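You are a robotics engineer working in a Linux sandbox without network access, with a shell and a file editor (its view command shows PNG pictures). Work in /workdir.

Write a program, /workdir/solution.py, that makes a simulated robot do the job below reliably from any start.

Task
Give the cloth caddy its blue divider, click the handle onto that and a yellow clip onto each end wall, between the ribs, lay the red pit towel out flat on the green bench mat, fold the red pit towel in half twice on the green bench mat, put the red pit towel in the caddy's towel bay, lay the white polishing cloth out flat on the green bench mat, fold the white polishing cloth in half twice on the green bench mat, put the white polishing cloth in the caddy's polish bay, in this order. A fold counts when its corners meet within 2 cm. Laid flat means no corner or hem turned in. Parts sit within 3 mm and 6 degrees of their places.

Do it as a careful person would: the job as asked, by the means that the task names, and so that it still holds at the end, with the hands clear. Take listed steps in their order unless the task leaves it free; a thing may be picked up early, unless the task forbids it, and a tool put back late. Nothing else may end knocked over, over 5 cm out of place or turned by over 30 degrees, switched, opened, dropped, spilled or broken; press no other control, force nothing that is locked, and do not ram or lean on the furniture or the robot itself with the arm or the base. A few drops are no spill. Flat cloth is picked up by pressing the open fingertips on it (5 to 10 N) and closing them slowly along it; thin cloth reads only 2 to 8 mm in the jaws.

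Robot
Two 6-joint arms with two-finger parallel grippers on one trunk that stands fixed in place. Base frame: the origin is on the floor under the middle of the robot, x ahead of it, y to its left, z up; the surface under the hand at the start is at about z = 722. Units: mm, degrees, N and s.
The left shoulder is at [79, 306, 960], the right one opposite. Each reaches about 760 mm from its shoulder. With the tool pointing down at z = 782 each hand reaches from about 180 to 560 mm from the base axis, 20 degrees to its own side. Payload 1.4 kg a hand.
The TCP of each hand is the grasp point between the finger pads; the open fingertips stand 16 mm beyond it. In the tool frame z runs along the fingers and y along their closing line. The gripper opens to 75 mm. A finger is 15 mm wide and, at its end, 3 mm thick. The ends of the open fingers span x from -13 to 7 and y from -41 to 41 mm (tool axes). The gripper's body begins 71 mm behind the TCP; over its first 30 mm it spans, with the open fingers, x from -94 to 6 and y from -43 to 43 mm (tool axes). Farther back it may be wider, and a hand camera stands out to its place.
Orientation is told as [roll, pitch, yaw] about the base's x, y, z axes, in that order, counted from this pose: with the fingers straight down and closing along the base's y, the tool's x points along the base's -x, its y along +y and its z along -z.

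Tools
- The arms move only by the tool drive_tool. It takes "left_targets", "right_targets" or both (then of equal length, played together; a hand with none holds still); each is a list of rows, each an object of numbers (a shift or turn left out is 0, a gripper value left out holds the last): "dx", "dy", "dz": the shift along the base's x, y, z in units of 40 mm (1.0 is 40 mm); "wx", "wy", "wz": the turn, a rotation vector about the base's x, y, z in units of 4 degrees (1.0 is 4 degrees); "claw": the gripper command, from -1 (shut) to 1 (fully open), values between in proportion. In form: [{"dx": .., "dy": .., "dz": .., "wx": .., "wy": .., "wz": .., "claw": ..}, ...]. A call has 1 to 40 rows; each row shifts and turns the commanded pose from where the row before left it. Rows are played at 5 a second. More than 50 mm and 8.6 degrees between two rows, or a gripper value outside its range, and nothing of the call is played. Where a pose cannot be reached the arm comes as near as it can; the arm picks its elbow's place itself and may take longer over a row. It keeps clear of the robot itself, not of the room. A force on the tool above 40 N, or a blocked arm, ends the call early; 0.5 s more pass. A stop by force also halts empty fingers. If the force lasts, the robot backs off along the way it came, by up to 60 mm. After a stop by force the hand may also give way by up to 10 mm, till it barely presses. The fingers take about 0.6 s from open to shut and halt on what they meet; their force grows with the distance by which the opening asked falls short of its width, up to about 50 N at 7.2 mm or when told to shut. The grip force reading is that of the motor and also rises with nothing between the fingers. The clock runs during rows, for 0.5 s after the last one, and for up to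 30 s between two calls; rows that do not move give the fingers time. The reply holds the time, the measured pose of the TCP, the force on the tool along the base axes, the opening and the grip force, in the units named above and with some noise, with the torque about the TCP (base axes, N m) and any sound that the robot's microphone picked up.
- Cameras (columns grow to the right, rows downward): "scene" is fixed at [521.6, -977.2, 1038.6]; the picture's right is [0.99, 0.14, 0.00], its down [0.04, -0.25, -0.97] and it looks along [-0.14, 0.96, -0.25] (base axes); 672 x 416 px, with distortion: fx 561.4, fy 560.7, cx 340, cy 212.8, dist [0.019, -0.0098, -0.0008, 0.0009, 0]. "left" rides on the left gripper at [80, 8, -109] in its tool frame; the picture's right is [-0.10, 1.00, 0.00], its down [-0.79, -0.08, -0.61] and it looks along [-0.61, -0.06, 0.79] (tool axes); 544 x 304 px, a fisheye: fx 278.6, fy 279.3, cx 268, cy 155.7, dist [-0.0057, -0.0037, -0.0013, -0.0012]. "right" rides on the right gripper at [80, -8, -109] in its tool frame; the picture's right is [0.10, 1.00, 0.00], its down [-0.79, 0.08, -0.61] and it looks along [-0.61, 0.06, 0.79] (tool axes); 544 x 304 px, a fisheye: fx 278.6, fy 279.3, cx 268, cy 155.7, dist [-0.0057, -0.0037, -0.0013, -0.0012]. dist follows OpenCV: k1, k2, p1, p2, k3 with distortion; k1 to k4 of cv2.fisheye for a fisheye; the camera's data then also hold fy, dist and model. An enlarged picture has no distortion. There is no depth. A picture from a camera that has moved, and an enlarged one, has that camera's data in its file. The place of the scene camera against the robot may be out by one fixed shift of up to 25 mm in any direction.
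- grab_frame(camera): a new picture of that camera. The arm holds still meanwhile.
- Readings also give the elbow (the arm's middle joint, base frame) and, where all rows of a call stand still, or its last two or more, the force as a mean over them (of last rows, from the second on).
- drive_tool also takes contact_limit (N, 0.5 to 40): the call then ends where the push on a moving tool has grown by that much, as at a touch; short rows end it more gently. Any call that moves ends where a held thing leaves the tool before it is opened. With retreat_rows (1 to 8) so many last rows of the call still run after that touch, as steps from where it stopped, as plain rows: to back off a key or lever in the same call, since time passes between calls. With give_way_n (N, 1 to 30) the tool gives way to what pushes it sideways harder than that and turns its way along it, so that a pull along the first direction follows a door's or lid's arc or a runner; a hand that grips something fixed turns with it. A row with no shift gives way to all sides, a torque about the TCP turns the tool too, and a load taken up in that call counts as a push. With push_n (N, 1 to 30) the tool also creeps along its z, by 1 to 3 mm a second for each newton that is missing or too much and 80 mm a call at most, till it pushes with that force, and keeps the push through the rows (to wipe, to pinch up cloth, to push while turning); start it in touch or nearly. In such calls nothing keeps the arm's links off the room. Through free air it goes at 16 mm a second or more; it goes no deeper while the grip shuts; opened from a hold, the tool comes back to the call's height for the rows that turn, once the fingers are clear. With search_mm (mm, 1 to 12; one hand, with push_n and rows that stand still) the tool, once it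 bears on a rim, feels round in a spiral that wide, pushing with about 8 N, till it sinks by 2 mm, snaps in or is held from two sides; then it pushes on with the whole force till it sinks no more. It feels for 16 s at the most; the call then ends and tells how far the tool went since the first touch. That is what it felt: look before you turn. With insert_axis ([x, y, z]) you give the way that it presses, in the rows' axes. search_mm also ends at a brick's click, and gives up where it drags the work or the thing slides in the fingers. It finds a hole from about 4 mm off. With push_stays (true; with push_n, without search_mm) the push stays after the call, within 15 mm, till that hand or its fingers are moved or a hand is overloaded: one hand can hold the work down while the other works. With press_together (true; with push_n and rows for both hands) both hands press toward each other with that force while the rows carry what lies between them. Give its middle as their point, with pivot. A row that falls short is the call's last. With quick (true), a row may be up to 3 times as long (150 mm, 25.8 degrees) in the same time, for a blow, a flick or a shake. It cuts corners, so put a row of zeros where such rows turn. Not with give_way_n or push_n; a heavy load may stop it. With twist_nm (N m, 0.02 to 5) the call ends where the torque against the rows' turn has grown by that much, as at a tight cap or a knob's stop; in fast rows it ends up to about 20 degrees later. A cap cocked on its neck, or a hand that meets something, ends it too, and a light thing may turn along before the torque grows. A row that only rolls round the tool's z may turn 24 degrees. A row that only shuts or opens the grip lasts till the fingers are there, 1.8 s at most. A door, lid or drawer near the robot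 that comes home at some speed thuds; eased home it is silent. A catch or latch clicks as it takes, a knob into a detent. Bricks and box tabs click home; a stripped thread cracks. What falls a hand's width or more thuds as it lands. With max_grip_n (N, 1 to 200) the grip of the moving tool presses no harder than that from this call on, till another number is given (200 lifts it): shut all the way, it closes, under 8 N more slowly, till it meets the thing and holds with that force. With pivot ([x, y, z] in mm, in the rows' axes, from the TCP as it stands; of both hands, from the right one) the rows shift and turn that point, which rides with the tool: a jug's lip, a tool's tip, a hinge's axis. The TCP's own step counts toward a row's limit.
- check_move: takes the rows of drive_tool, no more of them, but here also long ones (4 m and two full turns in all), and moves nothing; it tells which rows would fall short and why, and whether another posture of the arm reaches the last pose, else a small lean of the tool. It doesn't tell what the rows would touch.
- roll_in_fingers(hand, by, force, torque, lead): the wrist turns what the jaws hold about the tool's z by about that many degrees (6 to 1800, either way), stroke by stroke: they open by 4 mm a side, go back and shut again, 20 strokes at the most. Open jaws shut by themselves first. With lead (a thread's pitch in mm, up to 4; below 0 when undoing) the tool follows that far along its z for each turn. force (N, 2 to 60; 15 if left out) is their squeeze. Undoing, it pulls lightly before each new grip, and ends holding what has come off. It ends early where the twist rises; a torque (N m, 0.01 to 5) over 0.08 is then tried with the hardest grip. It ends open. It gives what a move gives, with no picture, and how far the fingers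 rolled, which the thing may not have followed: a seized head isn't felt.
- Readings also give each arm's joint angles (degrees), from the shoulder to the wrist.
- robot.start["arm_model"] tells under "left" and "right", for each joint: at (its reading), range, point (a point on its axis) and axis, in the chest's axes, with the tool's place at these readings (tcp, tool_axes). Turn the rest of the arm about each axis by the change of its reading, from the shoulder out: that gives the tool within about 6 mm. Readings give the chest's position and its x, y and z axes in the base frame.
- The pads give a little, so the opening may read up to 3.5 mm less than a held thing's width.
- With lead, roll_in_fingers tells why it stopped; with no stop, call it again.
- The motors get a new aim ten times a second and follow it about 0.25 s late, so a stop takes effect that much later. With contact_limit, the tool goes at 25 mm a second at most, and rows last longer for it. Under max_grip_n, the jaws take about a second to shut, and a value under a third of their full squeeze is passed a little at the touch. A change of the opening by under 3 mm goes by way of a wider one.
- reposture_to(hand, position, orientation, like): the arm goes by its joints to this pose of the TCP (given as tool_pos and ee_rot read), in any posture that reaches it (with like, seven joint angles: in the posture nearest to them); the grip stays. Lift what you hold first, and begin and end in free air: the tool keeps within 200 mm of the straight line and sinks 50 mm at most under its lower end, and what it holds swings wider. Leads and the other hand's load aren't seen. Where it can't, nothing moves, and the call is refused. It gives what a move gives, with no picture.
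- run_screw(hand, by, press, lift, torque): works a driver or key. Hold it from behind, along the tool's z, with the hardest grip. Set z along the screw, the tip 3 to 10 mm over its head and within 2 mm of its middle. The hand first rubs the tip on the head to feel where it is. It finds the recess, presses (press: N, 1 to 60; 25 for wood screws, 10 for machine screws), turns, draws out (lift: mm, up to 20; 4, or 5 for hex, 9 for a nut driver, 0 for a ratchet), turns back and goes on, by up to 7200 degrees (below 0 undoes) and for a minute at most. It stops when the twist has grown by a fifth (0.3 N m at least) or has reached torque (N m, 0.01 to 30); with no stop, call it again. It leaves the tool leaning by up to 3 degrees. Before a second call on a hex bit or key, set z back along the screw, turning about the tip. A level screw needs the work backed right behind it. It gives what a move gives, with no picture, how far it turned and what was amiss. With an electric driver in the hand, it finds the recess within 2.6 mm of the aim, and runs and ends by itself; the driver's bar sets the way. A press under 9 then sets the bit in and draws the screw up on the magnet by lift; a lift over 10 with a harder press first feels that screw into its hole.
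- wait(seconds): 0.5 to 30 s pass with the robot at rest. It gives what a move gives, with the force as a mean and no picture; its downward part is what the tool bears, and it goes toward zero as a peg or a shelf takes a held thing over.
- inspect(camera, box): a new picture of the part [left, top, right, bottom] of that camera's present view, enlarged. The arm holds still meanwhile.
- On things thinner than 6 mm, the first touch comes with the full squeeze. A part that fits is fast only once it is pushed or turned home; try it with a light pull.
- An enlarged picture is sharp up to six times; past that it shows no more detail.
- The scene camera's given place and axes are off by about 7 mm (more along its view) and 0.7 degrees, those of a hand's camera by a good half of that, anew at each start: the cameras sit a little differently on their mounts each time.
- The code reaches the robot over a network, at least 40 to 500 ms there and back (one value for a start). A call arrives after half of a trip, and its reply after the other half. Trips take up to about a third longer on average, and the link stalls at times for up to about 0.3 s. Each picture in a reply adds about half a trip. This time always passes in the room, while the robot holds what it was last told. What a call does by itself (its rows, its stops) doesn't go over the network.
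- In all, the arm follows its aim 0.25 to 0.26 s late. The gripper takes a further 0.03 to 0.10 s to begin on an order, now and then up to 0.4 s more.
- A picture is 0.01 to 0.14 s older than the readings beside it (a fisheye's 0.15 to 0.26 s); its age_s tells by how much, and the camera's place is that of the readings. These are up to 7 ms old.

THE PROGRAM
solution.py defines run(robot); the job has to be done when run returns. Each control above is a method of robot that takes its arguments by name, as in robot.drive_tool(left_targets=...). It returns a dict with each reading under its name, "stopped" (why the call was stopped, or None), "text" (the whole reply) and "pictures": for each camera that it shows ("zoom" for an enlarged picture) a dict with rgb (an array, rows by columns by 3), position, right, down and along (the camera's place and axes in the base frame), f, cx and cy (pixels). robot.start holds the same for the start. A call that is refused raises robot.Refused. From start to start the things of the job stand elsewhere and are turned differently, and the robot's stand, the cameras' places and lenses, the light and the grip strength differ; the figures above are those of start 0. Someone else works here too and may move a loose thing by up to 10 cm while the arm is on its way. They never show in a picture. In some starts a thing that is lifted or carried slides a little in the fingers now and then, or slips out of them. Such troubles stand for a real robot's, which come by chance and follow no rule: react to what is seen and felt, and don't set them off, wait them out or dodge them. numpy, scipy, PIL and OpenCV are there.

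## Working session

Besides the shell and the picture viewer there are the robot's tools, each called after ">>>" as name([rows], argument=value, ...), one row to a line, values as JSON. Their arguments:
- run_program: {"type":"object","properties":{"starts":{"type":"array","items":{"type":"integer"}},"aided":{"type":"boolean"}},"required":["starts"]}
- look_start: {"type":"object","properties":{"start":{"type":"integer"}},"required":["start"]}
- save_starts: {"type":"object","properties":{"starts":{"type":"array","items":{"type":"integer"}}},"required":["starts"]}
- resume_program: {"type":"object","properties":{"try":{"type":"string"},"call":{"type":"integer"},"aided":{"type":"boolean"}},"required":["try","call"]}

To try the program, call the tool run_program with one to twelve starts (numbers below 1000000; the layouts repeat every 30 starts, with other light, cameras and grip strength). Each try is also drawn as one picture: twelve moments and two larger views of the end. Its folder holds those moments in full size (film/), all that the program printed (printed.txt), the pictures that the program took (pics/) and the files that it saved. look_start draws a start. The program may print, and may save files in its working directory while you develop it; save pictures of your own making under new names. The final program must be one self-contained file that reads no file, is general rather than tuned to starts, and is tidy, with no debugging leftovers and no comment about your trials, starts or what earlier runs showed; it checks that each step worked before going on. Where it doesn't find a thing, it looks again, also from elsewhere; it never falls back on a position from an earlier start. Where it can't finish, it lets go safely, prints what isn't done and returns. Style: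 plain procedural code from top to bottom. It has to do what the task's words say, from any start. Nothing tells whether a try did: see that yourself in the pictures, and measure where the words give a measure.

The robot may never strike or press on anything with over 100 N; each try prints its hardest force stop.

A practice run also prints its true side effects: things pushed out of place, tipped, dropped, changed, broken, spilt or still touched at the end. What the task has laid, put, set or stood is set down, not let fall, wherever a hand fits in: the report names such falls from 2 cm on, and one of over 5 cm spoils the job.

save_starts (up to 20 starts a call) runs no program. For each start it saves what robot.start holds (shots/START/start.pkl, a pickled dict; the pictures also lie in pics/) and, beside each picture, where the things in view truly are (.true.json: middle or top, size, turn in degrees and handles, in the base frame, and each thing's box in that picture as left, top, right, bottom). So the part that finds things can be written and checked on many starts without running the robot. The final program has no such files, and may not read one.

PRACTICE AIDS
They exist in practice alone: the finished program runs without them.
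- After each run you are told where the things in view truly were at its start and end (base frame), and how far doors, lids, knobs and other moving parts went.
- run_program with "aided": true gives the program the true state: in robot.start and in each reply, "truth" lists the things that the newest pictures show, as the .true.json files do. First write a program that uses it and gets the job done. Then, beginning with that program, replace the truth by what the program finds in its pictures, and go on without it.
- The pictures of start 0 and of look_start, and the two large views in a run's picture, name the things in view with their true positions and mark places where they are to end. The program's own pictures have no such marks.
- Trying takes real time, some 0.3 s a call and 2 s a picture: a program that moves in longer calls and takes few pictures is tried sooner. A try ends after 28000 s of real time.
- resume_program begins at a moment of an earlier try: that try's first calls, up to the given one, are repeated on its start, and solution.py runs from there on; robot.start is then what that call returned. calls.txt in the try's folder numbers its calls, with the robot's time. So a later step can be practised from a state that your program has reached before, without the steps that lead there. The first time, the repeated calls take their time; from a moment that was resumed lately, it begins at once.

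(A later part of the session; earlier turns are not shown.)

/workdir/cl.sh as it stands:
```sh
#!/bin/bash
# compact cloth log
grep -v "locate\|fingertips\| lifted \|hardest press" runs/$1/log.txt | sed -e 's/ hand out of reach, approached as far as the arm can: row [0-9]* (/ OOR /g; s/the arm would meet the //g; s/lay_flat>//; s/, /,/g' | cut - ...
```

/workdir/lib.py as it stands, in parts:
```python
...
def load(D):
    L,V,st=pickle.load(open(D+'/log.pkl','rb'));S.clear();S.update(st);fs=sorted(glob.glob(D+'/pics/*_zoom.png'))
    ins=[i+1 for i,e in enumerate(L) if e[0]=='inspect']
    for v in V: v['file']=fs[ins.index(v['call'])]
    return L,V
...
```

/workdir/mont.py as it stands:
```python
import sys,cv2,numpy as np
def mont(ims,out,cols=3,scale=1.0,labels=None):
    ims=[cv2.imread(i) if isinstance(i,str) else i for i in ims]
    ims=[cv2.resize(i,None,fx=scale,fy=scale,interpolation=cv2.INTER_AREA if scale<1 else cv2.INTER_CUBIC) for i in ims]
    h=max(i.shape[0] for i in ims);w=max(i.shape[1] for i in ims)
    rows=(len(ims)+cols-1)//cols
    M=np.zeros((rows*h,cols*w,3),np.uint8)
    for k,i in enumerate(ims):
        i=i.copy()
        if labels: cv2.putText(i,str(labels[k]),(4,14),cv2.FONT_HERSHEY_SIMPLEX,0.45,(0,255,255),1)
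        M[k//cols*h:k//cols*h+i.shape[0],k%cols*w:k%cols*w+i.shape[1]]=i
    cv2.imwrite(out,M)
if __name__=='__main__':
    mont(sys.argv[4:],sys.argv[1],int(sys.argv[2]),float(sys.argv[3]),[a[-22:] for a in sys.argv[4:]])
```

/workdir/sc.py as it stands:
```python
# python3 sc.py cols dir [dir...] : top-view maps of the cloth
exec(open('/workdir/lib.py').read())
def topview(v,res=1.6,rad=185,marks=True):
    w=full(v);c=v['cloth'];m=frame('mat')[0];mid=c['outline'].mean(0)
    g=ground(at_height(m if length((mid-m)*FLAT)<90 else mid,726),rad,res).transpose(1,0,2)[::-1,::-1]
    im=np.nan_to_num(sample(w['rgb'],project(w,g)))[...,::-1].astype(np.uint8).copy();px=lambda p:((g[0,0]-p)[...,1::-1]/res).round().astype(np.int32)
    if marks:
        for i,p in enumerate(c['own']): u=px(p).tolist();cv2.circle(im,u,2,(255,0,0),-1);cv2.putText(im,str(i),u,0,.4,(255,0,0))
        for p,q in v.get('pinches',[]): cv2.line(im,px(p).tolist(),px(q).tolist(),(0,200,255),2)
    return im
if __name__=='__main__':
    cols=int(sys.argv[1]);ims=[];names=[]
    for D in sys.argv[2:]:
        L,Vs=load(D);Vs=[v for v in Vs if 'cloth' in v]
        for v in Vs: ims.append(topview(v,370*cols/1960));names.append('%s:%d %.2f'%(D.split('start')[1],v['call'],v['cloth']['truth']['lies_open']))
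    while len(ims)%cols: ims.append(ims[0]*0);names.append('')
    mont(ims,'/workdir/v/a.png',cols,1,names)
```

View /workdir/v/a.png

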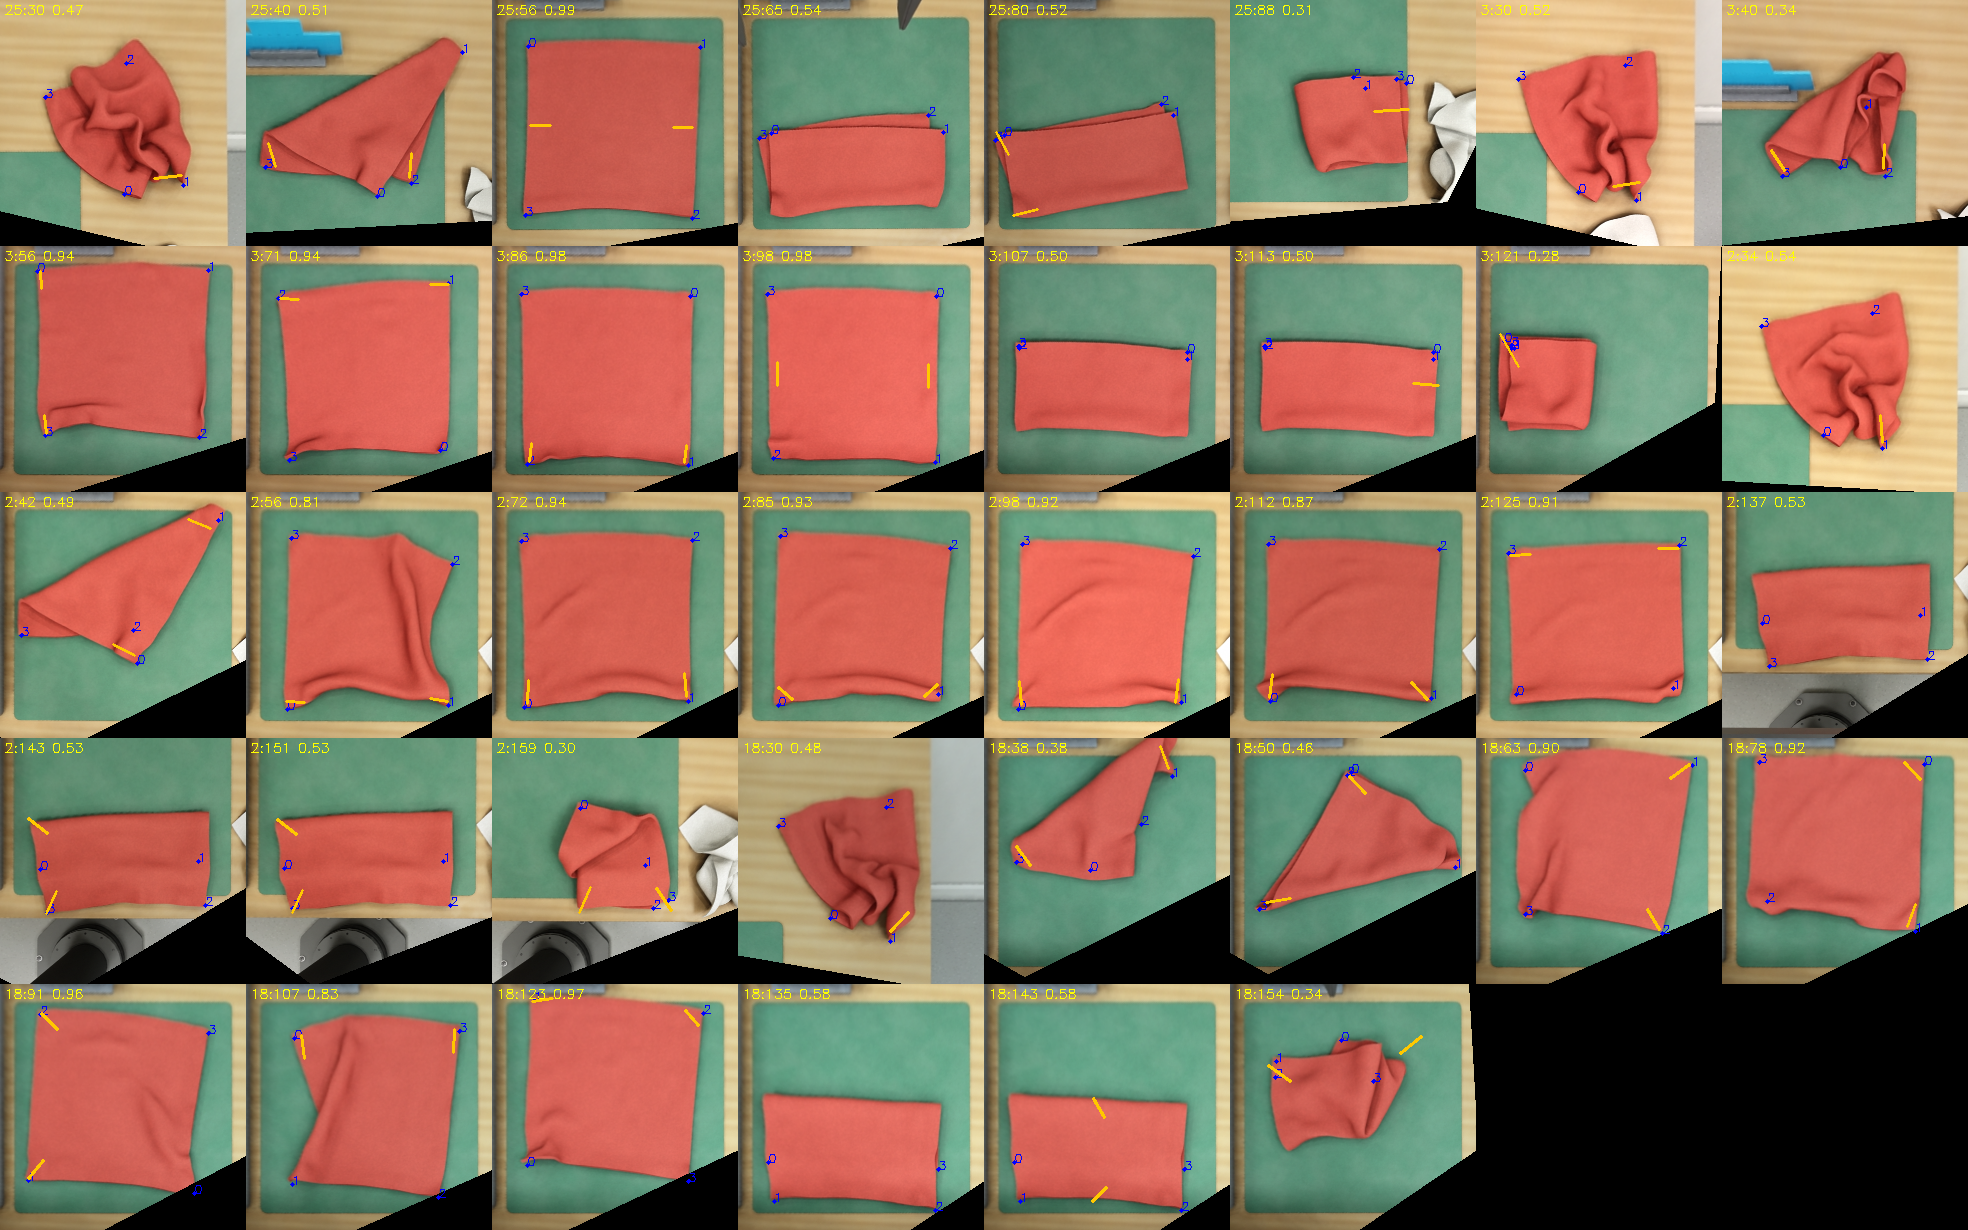

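```bash
cd /workdir; ./cl.sh 011_start3 170 | grep -v stretch; python3 sc.py 9 runs/011_start6 runs/011_start4 runs/011_start24 runs/011_start5 runs/011_start7
```

```text
30 SHAPE 0.52 True stray 15.85 [193.0 128.2 220.9 227.5]
30   true open 0.52 top 772.0 own [[68,-214,1],[57,-301,6],[260,-285,1],[239,-123,3]] d [87,203,163,193,204,254]
30 --- op 0 50.6 diag 36 7 iron 10 14
30 tips [(1,1.0),(-1,0.8),(3,0.8),(-1,0.5),(-1,0.0)]
32 shut right open 8.8 tilt 0 dir -80 off [21.3 -0.9  9.0] Fz 11.2
40 SHAPE 0.35 True stray inf [184.5 212.4 184.5 212.4]
40   true open 0.34 top 780.0 own [[72,-51,7],[163,-90,47],[59,-119,42],[58,36,11]] d [99,107,155,88,69,164]
40 --- op 1 84.3 across 36 7 iron 10 14
40 tips [(3,0.8),(0,0.2),(2,0.4),(-1,0.3),(-1,0.2),(-1,0.0),(2,0.0)]
42 shut left open 4.6 tilt 36 dir -147 off [18.9  3.9  6.3] Fz 7.7
42 shut right open 3.8 tilt 0 dir 178 off [10.9 -3.1  9.0] Fz 10.9
47 spread 223.28 38.2 body 1.54
48 hanging open 0.16 top 1021.0 own [[51,127,70],[138,-91,87],[42,-106,277],[46,114,281]] d [234,97,220,13,233,224]
49 placed [([-66,111,19],4.2),([-70,-100,15],2.2)] own [[148,130,3],[149,-129,5],[-78,-98,8],[-74,117,8]]
56 SHAPE 0.94 True stray 16.77 [234.3 248.7 262.2 253.3]
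56   true open 0.94 top 741.0 own [[148,130,3],[149,-129,6],[-103,-115,12],[-100,118,3]] d [259,252,233,248,350,350]
56 --- op 2 122.5 along 27 3 iron 15 22
56 tips [(3,1.0),(1,0.9),(0,0.9),(2,0.9)]
58 shut left open 4.8 tilt 22 dir -175 off [9.9 1.0 5.7] Fz 9.6
58 shut right open 0.1 tilt 12 dir 4 off [10.6  1.6  7.5] Fz 7.1
60 shut right open 3.6 tilt 12 dir 4 off [ 6.1 -1.9  6.8] Fz 9.8
62 spread 208.76 1.59 body -1.18
63 hanging open 0.19 top 1010.0 own [[58,-92,280],[18,-122,36],[-8,129,53],[58,114,263]] d [50,252,67,205,230,239]
64 placed [([-99,112,18],3.3),([-109,-94,21],3.6)] own [[-106,-87,15],[130,-120,3],[109,137,3],[-100,123,3]]
71 SHAPE 0.92 True stray 8.75 [237.5 238.9 263.7 255.5]
71   true open 0.94 top 747.0 own [[-124,-107,16],[129,-120,3],[106,137,3],[-138,121,17]] d [253,258,244,228,335,359]
71 --- op 3 167.1 along 27 3 plain 15 12
71 tips [(3,1.0),(1,1.0),(2,0.8),(0,0.1)]
73 shut left open 0.1 tilt 36 dir 86 off [5.0 1.1 5.9] Fz 9.8
73 shut right open 3.5 tilt 0 dir -91 off [7.5 0.5 5.9] Fz 10.3
75 shut left open 4.6 tilt 36 dir 86 off [-0.3  5.8  4.2] Fz 12.7
77 spread 213.19 3.51 body -1.25
78 hanging open 0.13 top 1018.0 own [[29,-94,51],[53,-101,270],[64,114,283],[42,156,65]] d [25,215,47,250,210,257]
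79 placed [([-91,112,13],3.7),([-104,-98,13],3.6)] own [[110,-114,3],[-107,-106,5],[-85,114,5],[112,142,5]]
86 SHAPE 0.97 True stray 9.62 [256.2 249.4 252.9 256.3]
86   true open 0.98 top 737.0 own [[110,-114,3],[-146,-110,9],[-144,132,10],[112,142,5]] d [256,242,256,256,353,360]
86 --- op 4 214.4 across 27 6 iron 0 12
86 tips [(1,1.0),(3,0.9),(2,0.8),(0,0.4)]
88 shut left open 0.0 tilt 12 dir 174 off [9.5 2.0 4.6] Fz 9.2
88 shut right open 1.5 tilt 0 dir 173 off [12.0 -4.7  6.4] Fz 20.2
89 TEXT spread>pinch_up ['stopped in row 3 (right hand): the held thing left the tool; the commanded pose is now the measured one']
90 shut left open 3.4 tilt 12 dir 174 off [-3.0 -5.7  3.2] Fz 12.4
90 shut right open 0.0 tilt 0 dir 173 off [-6.7  2.2  5.6] Fz 19.4
98 SHAPE 0.97 True stray 5.08 [257.1 250.7 254.5 254.5]
98   true open 0.98 top 737.0 own [[110,-114,3],[-142,-112,7],[-136,133,3],[112,142,5]] d [252,245,248,256,348,359]
98 ===== fold 250.0 drape
100 shut left open 6.2 tilt 12 dir -1 off [15.8 -2.5  4.2] Fz 11.7
100 shut right open 2.7 tilt 0 dir -1 off [19.0  0.8  6.7] Fz 15.2
103 draped open 0.15 top 869.0 own [[11,-116,24],[-41,-114,29],[-16,137,17],[2,136,12]] d [52,252,18,252,254,253]
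104 placed [([-84,121,12],2.2),([-90,-104,16],2.7)] own [[24,-122,4],[14,-121,3],[30,132,3],[34,134,12]]
107 SHAPE 0.49 True stray 7.84 [126.1 254.7 129.0 258.5]
107   true open 0.5 top 741.0 own [[24,-122,4],[14,-121,3],[31,132,3],[34,134,12]] d [10,253,3,256,254,255]
113 SHAPE 0.49 True stray 7.05 [127.1 254.9 128.3 258.2]
113   true open 0.5 top 741.0 own [[25,-122,4],[15,-121,3],[32,132,3],[35,134,12]] d [10,253,3,256,254,255]
113 ===== fold2 289.4 one
113 fold2 by one hand
115 shut right open 8.3 tilt 11 dir -93 off [8.8 1.1 9.4] Fz 9.0
118 placed [([-9,107,36],4.3)] own [[29,93,45],[16,89,34],[32,132,3],[36,132,12]]
121 SHAPE 0.27 True stray 9.4 [133.5 128.5 130.7 143.0]
121   true open 0.28 top 768.0 own [[42,143,25],[32,127,33],[32,132,3],[36,132,8]] d [18,5,4,12,14,6]
124 ===== stow 311.6 corner
124 stow 13.0 [0.9 0.5 0.0] 134.98
126 shut right open 6.5 tilt 15 dir 29 off [10.0 -3.3 13.9] Fz 6.9
129 over bay open 0.19 top 985.0 own [[65,269,261],[67,261,256],[199,284,62],[73,266,241]] d [8,133,127,8,134,7]
130 placed [([151,313,29],5.9)] own [[145,309,48],[148,302,43],[190,273,7],[155,308,30]]
135 stowed open 0.29 top 759.0 own [[184,331,24],[180,316,28],[190,273,6],[180,325,9]] d [15,44,52,7,58,9]
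135 END sim 341.8 real 884.86 cpu 13.95
```

View /workdir/v/a.png

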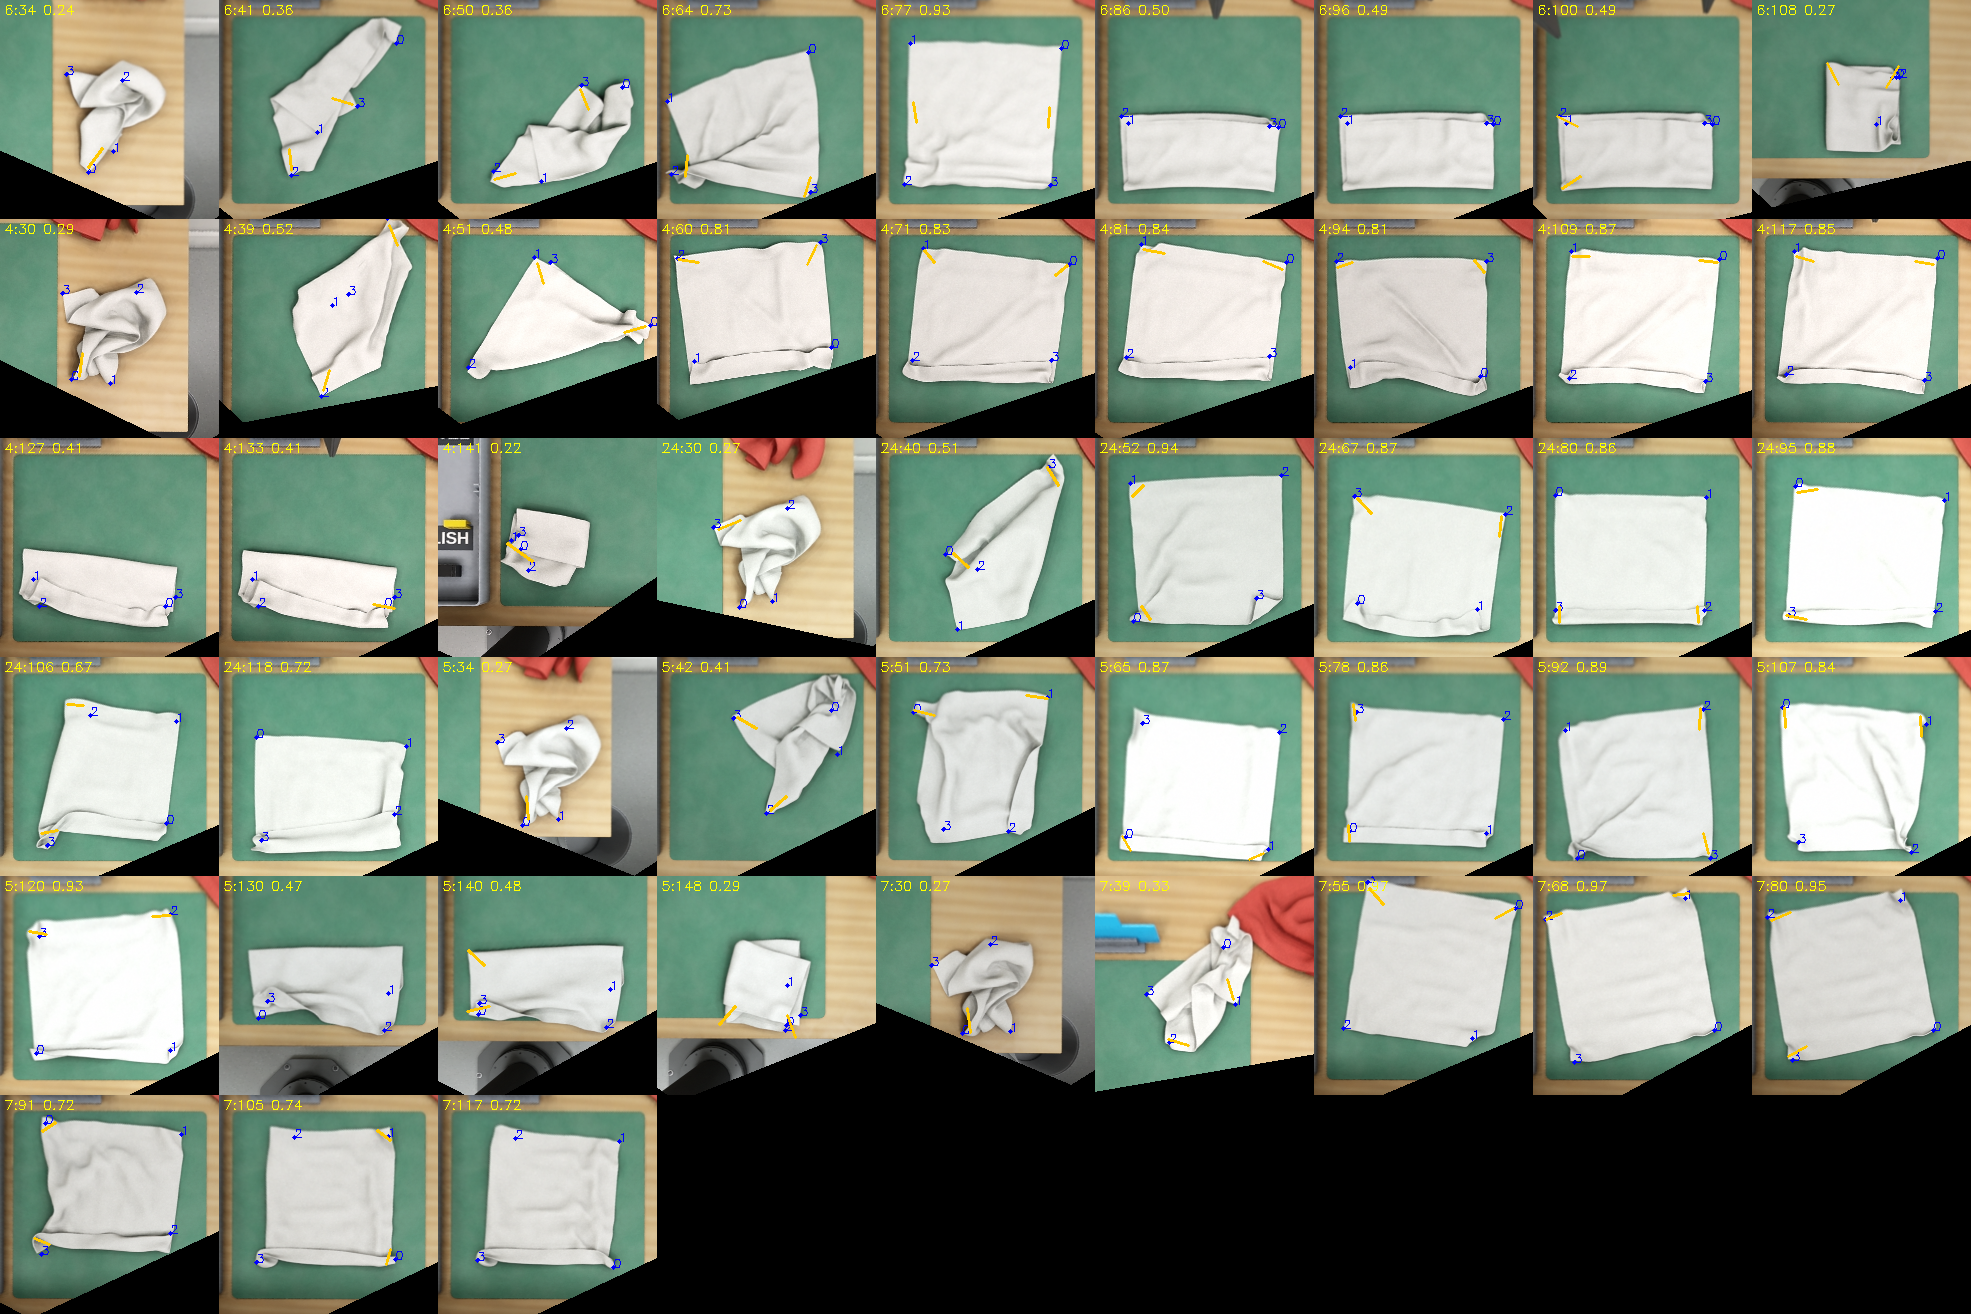

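```bash
cd /workdir; ./cl.sh 011_start7 150 | grep -v "tips\|hanging" | sed -n 5,52p; ./cl.sh 011_start6 150 | grep -v "tips\|hanging\|stretch" | awk '$1>=64 || /bare/'
```

```text
39 SHAPE 0.35 True stray 23.34 [190.2 148.4 223.6  84.0]
39   true open 0.33 top 771.0 own [[180,-119,47],[84,-139,2],[20,-27,1],[101,13,3]] d [98,128,90,153,184,152]
39 --- op 1 88.8 diag 36 7 iron 10 14
41 shut left open 2.2 tilt 44 dir 74 off [4.0 3.0 6.4] Fz 9.5
41 shut right open 2.3 tilt 0 dir -162 off [10.1 -0.2  5.2] Fz 10.5
43 stretch 148 144.98 2.2 2.3
44 stretch 176 174.14 2.2 2.3
45 stretch 204 198.09 2.2 2.3
46 stretch 232 204.73 2.2 2.3
46 spread 202.73 33.64 body 1.0
48 placed [([-68,105,15],2.1),([-70,-89,14],2.3)] own [[131,-156,8],[-78,-86,1],[-67,115,1],[175,95,6]]
55 SHAPE 1.03 True stray 20.73 [255.2 252.6 253.7 257.5]
55   true open 0.97 top 738.0 own [[131,-156,8],[-90,-83,1],[-73,136,1],[175,95,6]] d [232,219,251,254,356,319]
55 --- op 2 130.4 diag 35 6 iron 15 12
57 shut left open 2.1 tilt 52 dir 42 off [18.8 -3.4  6.6] Fz 3.4
57 shut right open 1.7 tilt 0 dir -61 off [10.9  2.1  5.1] Fz 7.5
59 stretch 229.6 210.98 2.1 1.6
59 spread 208.98 25.51 body -1.26
61 placed [([-76,105,13],2.1),([-78,-96,9],1.6)] own [[-64,-100,3],[150,-76,24],[119,164,6],[-66,119,10]]
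68 SHAPE 1.04 True stray 8.47 [258.3 254.9 246.6 256.9]
68   true open 0.97 top 748.0 own [[-77,-123,14],[148,-73,24],[112,165,7],[-131,115,17]] d [230,240,248,244,344,336]
68 --- op 3 166.3 along 27 3 iron 15 12
70 shut left open 0.0 tilt 48 dir 113 off [ 9.5 -0.7  6.6] Fz 9.9
70 shut right open 0.0 tilt 12 dir -83 off [1.9 1.1 4.0] Fz 11.3
72 shut left open 2.4 tilt 48 dir 113 off [ 6.5 -1.0  4.2] Fz 12.9
72 shut right open 0.6 tilt 12 dir -83 off [-3.2  1.6  3.2] Fz 13.1
80 SHAPE 1.03 True stray 10.48 [256.5 258.2 248.6 250.8]
80   true open 0.95 top 749.0 own [[-77,-123,14],[144,-67,25],[116,159,4],[-128,117,17]] d [227,227,247,245,341,328]
80 --- op 4 196.2 across 35 3 iron 0 12
82 shut left open 1.7 tilt 22 dir 121 off [ 4.2 -0.3  6.1] Fz 9.8
82 shut right open 3.0 tilt 22 dir 113 off [17.4 -0.7  5.2] Fz 7.5
84 stretch 244.37 219.71 1.9 2.8
84 spread 217.71 36.33 body -1.49
86 placed [([-64,118,7],1.9),([-69,-101,10],2.8)] own [[137,109,1],[119,-122,7],[-67,-107,2],[-78,113,28]]
91 SHAPE 0.78 True stray 23.38 [221.4 195.5 210.1 247.6]
91   true open 0.72 top 760.0 own [[138,110,1],[119,-121,7],[-49,-103,4],[-85,116,19]] d [231,168,221,223,283,312]
91 --- op 5 236.5 trans 27 3 plain 15 12
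93 shut left open 1.6 tilt 30 dir -112 off [22.9 -0.9  5.8] Fz 12.9
93 shut right open 2.0 tilt 30 dir 122 off [9.8 0.6 4.4] Fz 13.1
95 stretch 219.45 219.18 1.6 2.0
96 stretch 247.45 225.91 1.6 2.0
96 spread 223.91 13.48 body -0.9
98 placed [([-85,115,15],1.6),([-92,-105,11],2.0)] own [[-86,-109,2],[116,-101,21],[114,58,1],[-93,124,15]]
105 SHAPE 0.8 True stray 14.02 [222.5 212.5 234.3 217.3]
105   true open 0.74 top 745.0 own [[-93,-113,17],[116,-102,21],[114,57,2],[-99,123,1]] d [209,159,222,236,267,311]
105 --- op 6 281.4 trans 27 3 iron 15 22
107 shut left open 1.9 tilt 44 dir 168 off [13.5  4.7  7.7] Fz 8.5
107 shut right open 0.0 tilt 0 dir 53 off [10.1  0.3  3.8] Fz 10.3
28 bare 0 [-0.3 18.0  4.9] [0.3,-1.3,7.0]
29 bare 3 [-0.3 18.1  4.6] [1.3,-0.6,10.8]
30 bare 6 [-0.4 17.9  4.2] [1.5,-0.4,11.4]
64 SHAPE 0.78 True stray 15.05 [150.7 215.2 265.1 267.7]
64   true open 0.73 top 754.0 own [[97,-71,5],[14,169,0],[-110,161,20],[-140,-74,1]] d [253,124,236,237,310,287]
64 --- op 3 164.4 across 35 3 iron 0 12
66 shut left open 2.2 tilt 12 dir -6 off [13.0 -2.3  6.2] Fz 7.4
66 shut right open 3.1 tilt 0 dir 161 off [12.7 -0.3  5.8] Fz 19.5
68 spread 205.89 17.58 body 0.62
70 placed [([-121,107,17],1.8),([-128,-95,12],2.0)] own [[104,-130,4],[113,128,1],[-128,129,21],[-129,-110,6]]
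77 SHAPE 1.0 True stray 6.15 [243.8 243.9 244.1 260.3]
77   true open 0.93 top 741.0 own [[104,-129,4],[112,128,1],[-126,137,1],[-128,-110,1]] d [257,238,247,232,351,337]
77 ===== fold 201.2 drape
79 shut left open 2.8 tilt 22 dir 8 off [18.2 -2.4  5.5] Fz 10.7
79 shut right open 1.5 tilt 0 dir -2 off [18.2  0.8  5.4] Fz 13.5
82 draped open 0.16 top 864.0 own [[11,-128,34],[12,125,32],[18,136,15],[5,-117,18]] d [253,12,253,12,264,242]
83 placed [([-127,117,16],2.6),([-130,-105,15],1.5)] own [[-32,-127,15],[-24,129,12],[-14,141,15],[-29,-112,10]]
86 SHAPE 0.51 True stray 12.06 [123.8 250.0 121.4 266.6]
86   true open 0.5 top 739.0 own [[-31,-125,15],[-24,130,5],[-12,141,5],[-29,-111,10]] d [255,16,252,14,266,241]
90 tug [-31,-125,15] [ 2.0 14.0 -0.0]
93 tugged [([-36,-110,7],0.1)] own [[-28,-124,2],[-24,130,5],[-12,141,5],[-26,-104,2]] [ 0.3  2.6 -0.0]
94 tugged [([-32,-97,7],0.1)] own [[-25,-110,2],[-24,130,5],[-12,141,5],[-21,-99,1]] [ 3.4 16.3  0.1]
96 SHAPE 0.51 True stray 9.99 [122.3 250.7 123.4 257.7]
96   true open 0.49 top 740.0 own [[-25,-119,10],[-24,130,5],[-12,141,5],[-23,-106,11]] d [249,16,247,13,260,236]
96 ===== fold2 252.5 two
97 TEXT second_fold>fold_by_hem>pinch_up>approach ["left OOR row 26: robot's body; short by 3.0 mm and 7.0 degrees)"]
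100 SHAPE 0.49 True stray 10.25 [119.0 244.3 122.4 251.8]
100   true open 0.49 top 740.0 own [[-25,-119,10],[-24,130,5],[-12,141,5],[-23,-106,11]] d [249,16,247,13,260,236]
102 shut left open 2.5 tilt 49 dir 122 off [14.9 -1.6  6.6] Fz 11.3
102 shut right open 1.1 tilt 11 dir 62 off [18.6 -0.5  5.9] Fz 6.9
105 placed [([-118,-77,22],2.5),([-35,-90,31],1.0)] own [[-24,-108,7],[-104,-74,3],[-29,-91,32],[-24,-103,9]]
108 SHAPE 0.26 True stray 11.87 [140.1 118.2 136.2 119.2]
108   true open 0.27 top 765.0 own [[-24,-108,7],[-104,-74,4],[-23,-113,10],[-24,-102,8]] d [86,89,11,6,5,84]
111 ===== stow 295.9 two
111 stow 30.6 [-0.0  1.0  0.0] 111.29
113 shut left open 1.6 tilt 54 dir 29 off [16.8 -2.1  8.3] Fz 8.0
113 shut right open 3.5 tilt 16 dir -31 off [15.8  2.5  7.1] Fz 8.6
116 over bay open 0.23 top 942.0 own [[3,134,1],[5,134,3],[-19,238,215],[-26,243,208]] d [2,106,8,112,106,113]
117 placed [([-103,331,23],1.6),([-16,317,30],1.7)] own [[3,136,1],[4,133,2],[-8,312,30],[-15,316,22]]
122 stowed open 0.38 top 775.0 own [[2,136,1],[4,134,2],[-5,315,36],[-21,315,25]] d [2,181,16,180,179,182]
122 END sim 334.9 real 854.11 cpu 17.61
```

```bash
cd /workdir; cat lib.py | head -40; cat > t31.py <<'E'
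# python3 t31.py batch start:call,call ... : zoomed cloth maps
exec(open('/workdir/sc.py').read().split("if __name__")[0])
ims=[];names=[]
for a in sys.argv[2:]:
    s,cs=a.split(':');L,Vs=load(f'runs/{sys.argv[1]}_start{s}')
    for v in Vs:
        if str(v['call']) in cs.split(','): ims.append(topview(v,.62,160,False));names.append(s+':'+str(v['call']))
mont(ims,'/workdir/v/a.png',3,1,names)
E
python3 t31.py 011 7:55,68 6:77 4:109 24:52 2:85
```

```text
import glob,pickle,os,sys,json
from mont import mont
exec(''.join(open(f).read() for f in sorted(glob.glob('/workdir/src/[a-d]_*.py'))))
np.set_printoptions(suppress=True,linewidth=200,precision=1,floatmode='fixed')
def load(D):
    L,V,st=pickle.load(open(D+'/log.pkl','rb'));S.clear();S.update(st);fs=sorted(glob.glob(D+'/pics/*_zoom.png'))
    ins=[i+1 for i,e in enumerate(L) if e[0]=='inspect']
    for v in V: v['file']=fs[ins.index(v['call'])]
    return L,V
def full(v):
    v=dict(v,rgb=cv2.imread(v['file'])[...,::-1].astype(np.float32));S['calibration']=v['cal'].copy()
    v['hidden']=cover(v,place(v['tool'],box_corners([100,130,40],[-42,0,-82])))
    for s in(-1,1): v['hidden']|=cover(v,place(v['tool'],finger_points(v['gap'],s,1.2)))
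    return v
def dots(im,v,P,col,r=1):
    for u in project(v,np.reshape(P,(-1,3))):
        if abs(u).max()<2000: cv2.circle(im,tuple((u*8).round().astype(int).tolist()),int(r*8),col,-1,cv2.LINE_AA,3)
def overlay(v):
    v=full(v);im=cv2.imread(v['file'])
    for n,c,e in LANDMARKS: e=placed_edges(frame(n),e);dots(im,v,e[in_sight(v,c,e),0],(0,0,255),.7)
    cv2.drawContours(im,cv2.findContours(np.uint8(v['hidden']),0,1)[0],-1,(255,0,255))
    for n,p in v.get('parts',[]): dots(im,v,placed_edges(p,part_edges(n))[:,0],(255,0,0) if n!='divider' else (0,255,255),.7)
    return im
```

View /workdir/v/a.png

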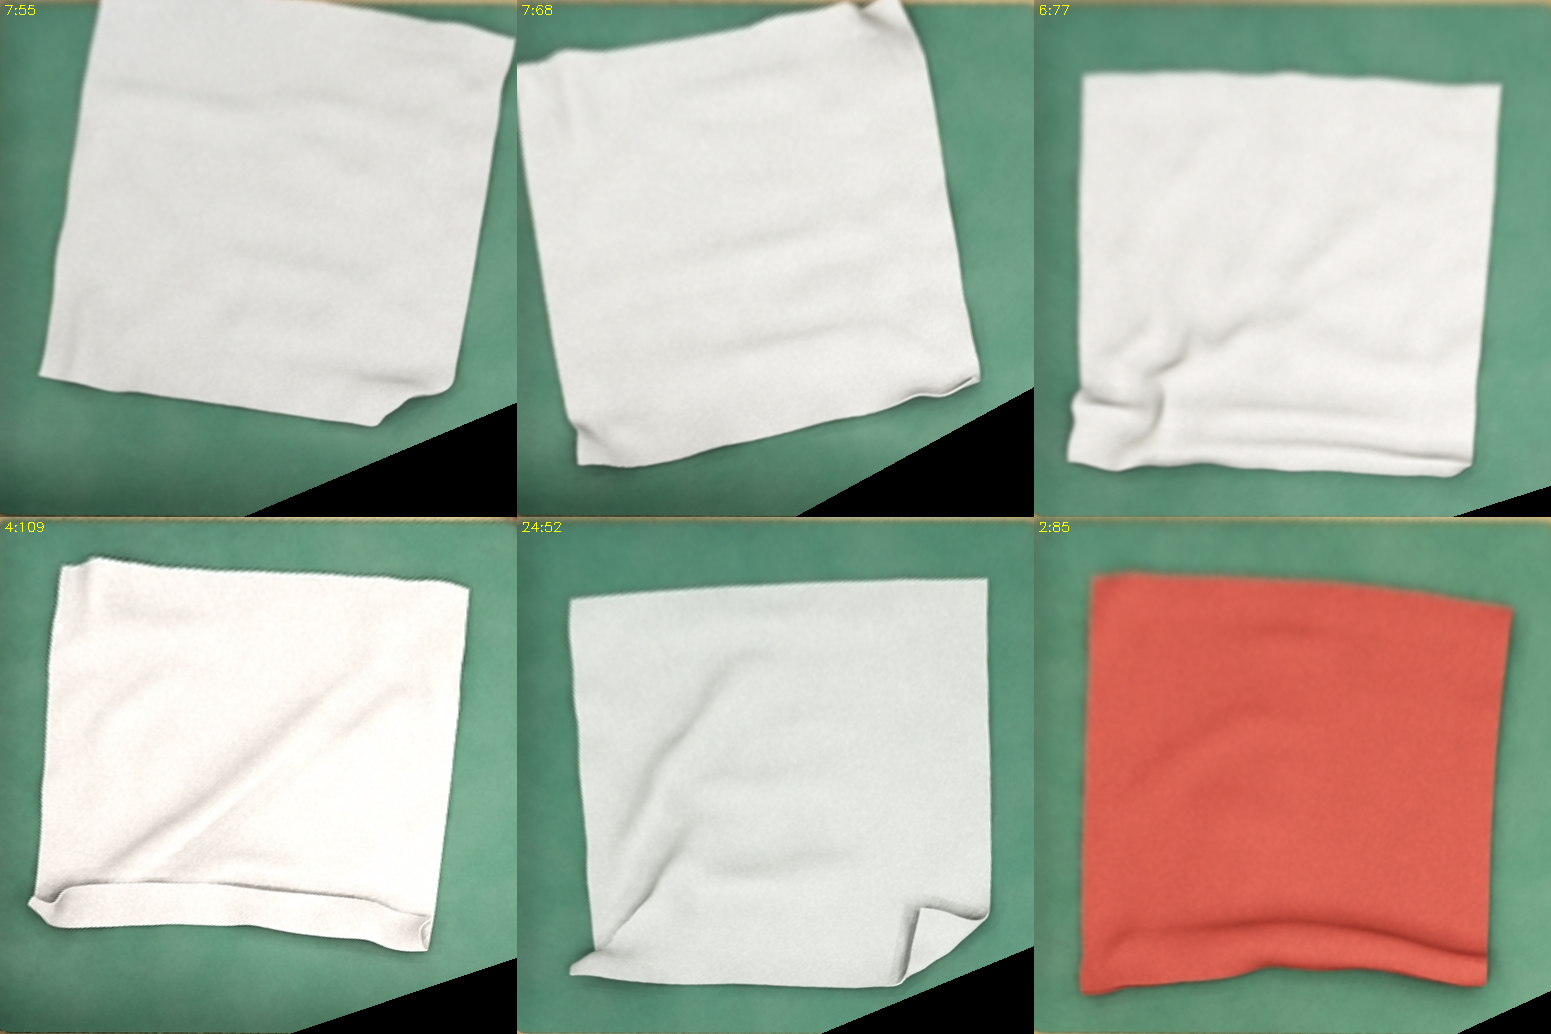

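```bash
cd /workdir; for s in 2 18 4 5; do echo "## $s"; ./cl.sh 011_start$s 150 | grep -v "tips\|hanging\|stretch\|SHAPE\|tugged" | sed -n '/===== fold2/,$p'; done; grep -h "lifted" runs/011_start{3,25,6}/log.txt | awk '($1>80&&$1<95)||$1>101' | cut -c1-130
```

```text
## 2
143 ===== fold2 345.7 two
145 shut left open 3.1 tilt 49 dir 156 off [3.5 1.1 6.2] Fz 12.5
145 shut right open 0.0 tilt 26 dir 51 off [26.1 -4.8  8.1] Fz 5.9
147 shut right open 0.0 tilt 26 dir 51 off [29.8 -7.7  7.2] Fz 7.4
151   true open 0.53 top 745.0 own [[-120,125,3],[-109,-115,3],[-175,-125,6],[-180,113,2]] d [240,66,238,61,255,238]
153 shut left open 3.7 tilt 45 dir 155 off [ 7.4 -0.5  5.6] Fz 12.6
153 shut right open 3.0 tilt 26 dir 50 off [12.3 -0.8 11.4] Fz 7.3
156 placed [([-146,-101,36],4.3),([-60,-104,37],2.9)] own [[-27,-12,26],[-109,-115,3],[-174,-126,6],[-146,-102,34]]
159   true open 0.3 top 774.0 own [[-25,-17,23],[-110,-115,3],[-175,-126,1],[-163,-149,6]] d [129,65,25,190,185,62]
162 ===== stow 404.3 two
162 stow 40.25 [-1.0 -0.0  0.0] 146.51
164 TEXT stow>pinch_up ['stopped in row 8 (right hand): the force on the tool passed its limit at 40 N (the readings are from after the stop); the com
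164 shut left open 22.9 tilt 54 dir 156 off [18.4  1.9  9.4] Fz 1.4
164 shut right open 22.6 tilt 16 dir -145 off [23.3 -2.4  5.5] Fz 4.2
167 over bay open 0.18 top 984.0 own [[139,222,7],[152,318,5],[154,262,169],[160,208,254]] d [96,56,54,25,42,110]
168 placed [([82,321,40],2.9),([51,218,34],0.8)] own [[126,232,5],[152,317,6],[145,277,18],[55,211,35]]
169 TEXT stow>drop_cloth ["left OOR row 1: the arm can't take that pose from this posture; short by 0.0 mm and 4.0 degrees)"]
173 stowed open 0.39 top 804.0 own [[126,235,6],[150,320,6],[144,281,20],[43,213,10]] d [88,39,121,85,49,151]
173 END sim 437.9 real 1116.09 cpu 19.57
## 18
143 ===== fold2 382.0 drape
145 TEXT second_fold>fold_by_ridge>pinch_up ["left OOR row 4: robot's body; short by 18.0 mm and 3.0 degrees)"]
145 shut left open 29.5 tilt 21 dir 136 off [17.1 -1.5 14.4] Fz 8.9
145 shut right open 31.0 tilt 21 dir 31 off [15.5  1.9 10.4] Fz 6.9
147 TEXT second_fold>fold_by_ridge>pinch_up ["left OOR row 7: robot's body; short by 6.0 mm and 0.0 degrees)"]
147 shut left open 39.8 tilt 21 dir 136 off [-1.4  6.8 16.7] Fz 11.5
150 draped open 0.28 top 855.0 own [[-48,74,3],[-122,50,5],[-131,-66,34],[-31,-43,3]] d [77,116,102,118,162,130]
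151 placed [([-52,85,13],3.1),([-33,-9,17],3.0)] own [[107,18,3],[70,119,5],[44,117,3],[38,-32,3]]
154   true open 0.34 top 781.0 own [[101,17,3],[69,115,6],[44,116,3],[38,-32,3]] d [103,25,148,79,114,150]
157 ===== stow 419.3 two
157 stow 206.47 [-0.4 -0.9  0.0] 137.35
159 shut left open 4.5 tilt 27 dir 54 off [26.7  6.0  2.8] Fz 19.5
159 shut right open 0.1 tilt 16 dir -51 off [30.3  9.9  1.8] Fz 10.6
161 shut right open 0.1 tilt 16 dir -51 off [41.3 19.5  1.2] Fz 11.3
167 stowed open 0.35 top 781.0 own [[101,17,3],[73,120,8],[39,110,3],[38,-32,3]] d [106,35,142,79,111,155]
167 END sim 443.4 real 1090.99 cpu 20.07
## 4
133 ===== fold2 357.8 one
133 fold2 by one hand
135 shut right open 2.4 tilt 11 dir -99 off [13.6 -0.4  5.6] Fz 16.7
138 placed [([-69,118,32],2.7)] own [[-68,116,11],[-51,129,6],[-102,119,10],[-46,119,39]]
141   true open 0.22 top 760.0 own [[-62,131,8],[-48,146,6],[-99,118,13],[-39,134,9]] d [20,58,62,23,39,15]
144 ===== stow 382.4 side
144 stow 2.0 [0.4 0.9 0.0] 74.78
146 shut right open 3.2 tilt 20 dir 54 off [19.1 -0.7 10.2] Fz 7.6
149 over bay open 0.23 top 917.0 own [[-91,303,160],[-50,145,14],[-102,150,19],[-84,257,183]] d [163,52,108,46,153,117]
150 placed [([-85,301,31],3.2)] own [[-88,282,25],[-50,145,14],[-101,151,14],[-64,294,34]]
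155 stowed open 0.28 top 777.0 own [[-89,284,28],[-50,145,14],[-101,151,14],[-64,312,32]] d [144,51,165,37,133,167]
155 END sim 415.4 real 1053.2 cpu 18.91
## 5
140 ===== fold2 340.9 two
142 TEXT second_fold>fold_by_hem>pinch_up ["left OOR row 4: robot's body; short by 14.0 mm and 2.0 degrees)"]
142 shut left open 35.2 tilt 19 dir 102 off [18.9 -0.7 12.5] Fz 8.9
142 shut right open 35.5 tilt 19 dir 48 off [18.3  0.2  9.9] Fz 6.3
143 TEXT second_fold>fold_by_hem>pinch_up ['stopped in row 1 (left hand): the force on the tool passed its limit at 40 N (the readings are from after 
145 placed [([-149,-78,45],0.8),([-62,-100,37],1.5)] own [[-114,-23,19],[-105,-100,3],[-174,-90,23],[-141,-73,41]]
148   true open 0.29 top 758.0 own [[-172,-99,8],[-105,-100,2],[-181,-97,17],[-155,-123,1]] d [67,76,36,29,9,55]
151 ===== stow 373.0 two
151 stow 192.46 [0.0 1.0 0.0] 128.58
153 shut left open 0.0 tilt 29 dir 140 off [32.8  4.4  8.4] Fz 13.2
153 shut right open 0.0 tilt 20 dir -160 off [42.9 -3.5  3.9] Fz 27.2
155 shut left open 0.0 tilt 29 dir 140 off [35.0 -5.9  7.2] Fz 19.8
155 shut right open 0.0 tilt 20 dir -160 off [43.4 -3.2  3.6] Fz 28.4
161 stowed open 0.29 top 758.0 own [[-174,-97,4],[-105,-100,2],[-185,-101,9],[-151,-124,1]] d [69,80,41,35,11,51]
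161 END sim 401.4 real 984.8 cpu 21.65
89 lifted [0.0, 0.0] [[110, -114, 3], [-141, -112, 10], [-144, 132, 9], [112, 142, 5]]
91 lifted [3.4, 0.0] [[110, -114, 3], [-142, -112, 7], [-118, 129, 3], [111, 142, 5]]
116 lifted [5.6] [[26, -117, 15], [8, -114, 7], [32, 132, 3], [36, 132, 13]]
127 lifted [6.5] [[20, 131, 45], [21, 123, 43], [32, 133, 3], [21, 122, 26]]
83 lifted [2.9, 3.8] [[-37, 142, 28], [11, -100, 11], [28, -82, 3], [-44, 154, 21]]
94 lifted [4.1] [[16, -139, 24], [13, -98, 5], [28, -82, 3], [17, -135, 42]]
103 lifted [2.5, 1.1] [[-24, -116, 9], [-32, 129, 16], [-21, 124, 15], [-23, -104, 9]]
114 lifted [1.6, 1.8] [[-35, -100, 6], [-104, -72, 4], [-32, -101, 12], [-30, -94, 7]]
```

```bash
cd /workdir; cat mont.py; ls runs/011_start3/pics | grep scene | grep png | tr '\n' ' '; cat > t34.py <<'E'
# scene crops: python3 t34.py batch start:i,j ...  (indices from the end)
import sys,glob,cv2,json,numpy as np
from mont import mont
ims=[];names=[]
for a in sys.argv[2:]:
    s,cs=a.split(':');fs=sorted(glob.glob(f'runs/{sys.argv[1]}_start{s}/pics/*_scene.png'))
    for i in cs.split(','):
        im=cv2.imread(fs[int(i)]);ims.append(cv2.resize(im[70:330,210:500],None,fx=2.1,fy=2.1,interpolation=cv2.INTER_CUBIC));names.append(s+' '+fs[int(i)][-13:-10])
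mont(ims,'/workdir/v/a.png',3,1,names)
E
python3 t34.py 011 3:-4,-3,-2 4:-4,-2 25:-2
```

```text
import sys,cv2,numpy as np
def mont(ims,out,cols=3,scale=1.0,labels=None):
    ims=[cv2.imread(i) if isinstance(i,str) else i for i in ims]
    ims=[cv2.resize(i,None,fx=scale,fy=scale,interpolation=cv2.INTER_AREA if scale<1 else cv2.INTER_CUBIC) for i in ims]
    h=max(i.shape[0] for i in ims);w=max(i.shape[1] for i in ims)
    rows=(len(ims)+cols-1)//cols
    M=np.zeros((rows*h,cols*w,3),np.uint8)
    for k,i in enumerate(ims):
        i=i.copy()
        if labels: cv2.putText(i,str(labels[k]),(4,14),cv2.FONT_HERSHEY_SIMPLEX,0.45,(0,255,255),1)
        M[k//cols*h:k//cols*h+i.shape[0],k%cols*w:k%cols*w+i.shape[1]]=i
    cv2.imwrite(out,M)
if __name__=='__main__':
    mont(sys.argv[4:],sys.argv[1],int(sys.argv[2]),float(sys.argv[3]),[a[-22:] for a in sys.argv[4:]])
000_scene.png 063_scene.png 082_scene.png 101_scene.png 130_scene.png 147_scene.png 151_scene.png 159_scene.png 165_scene.png 
```

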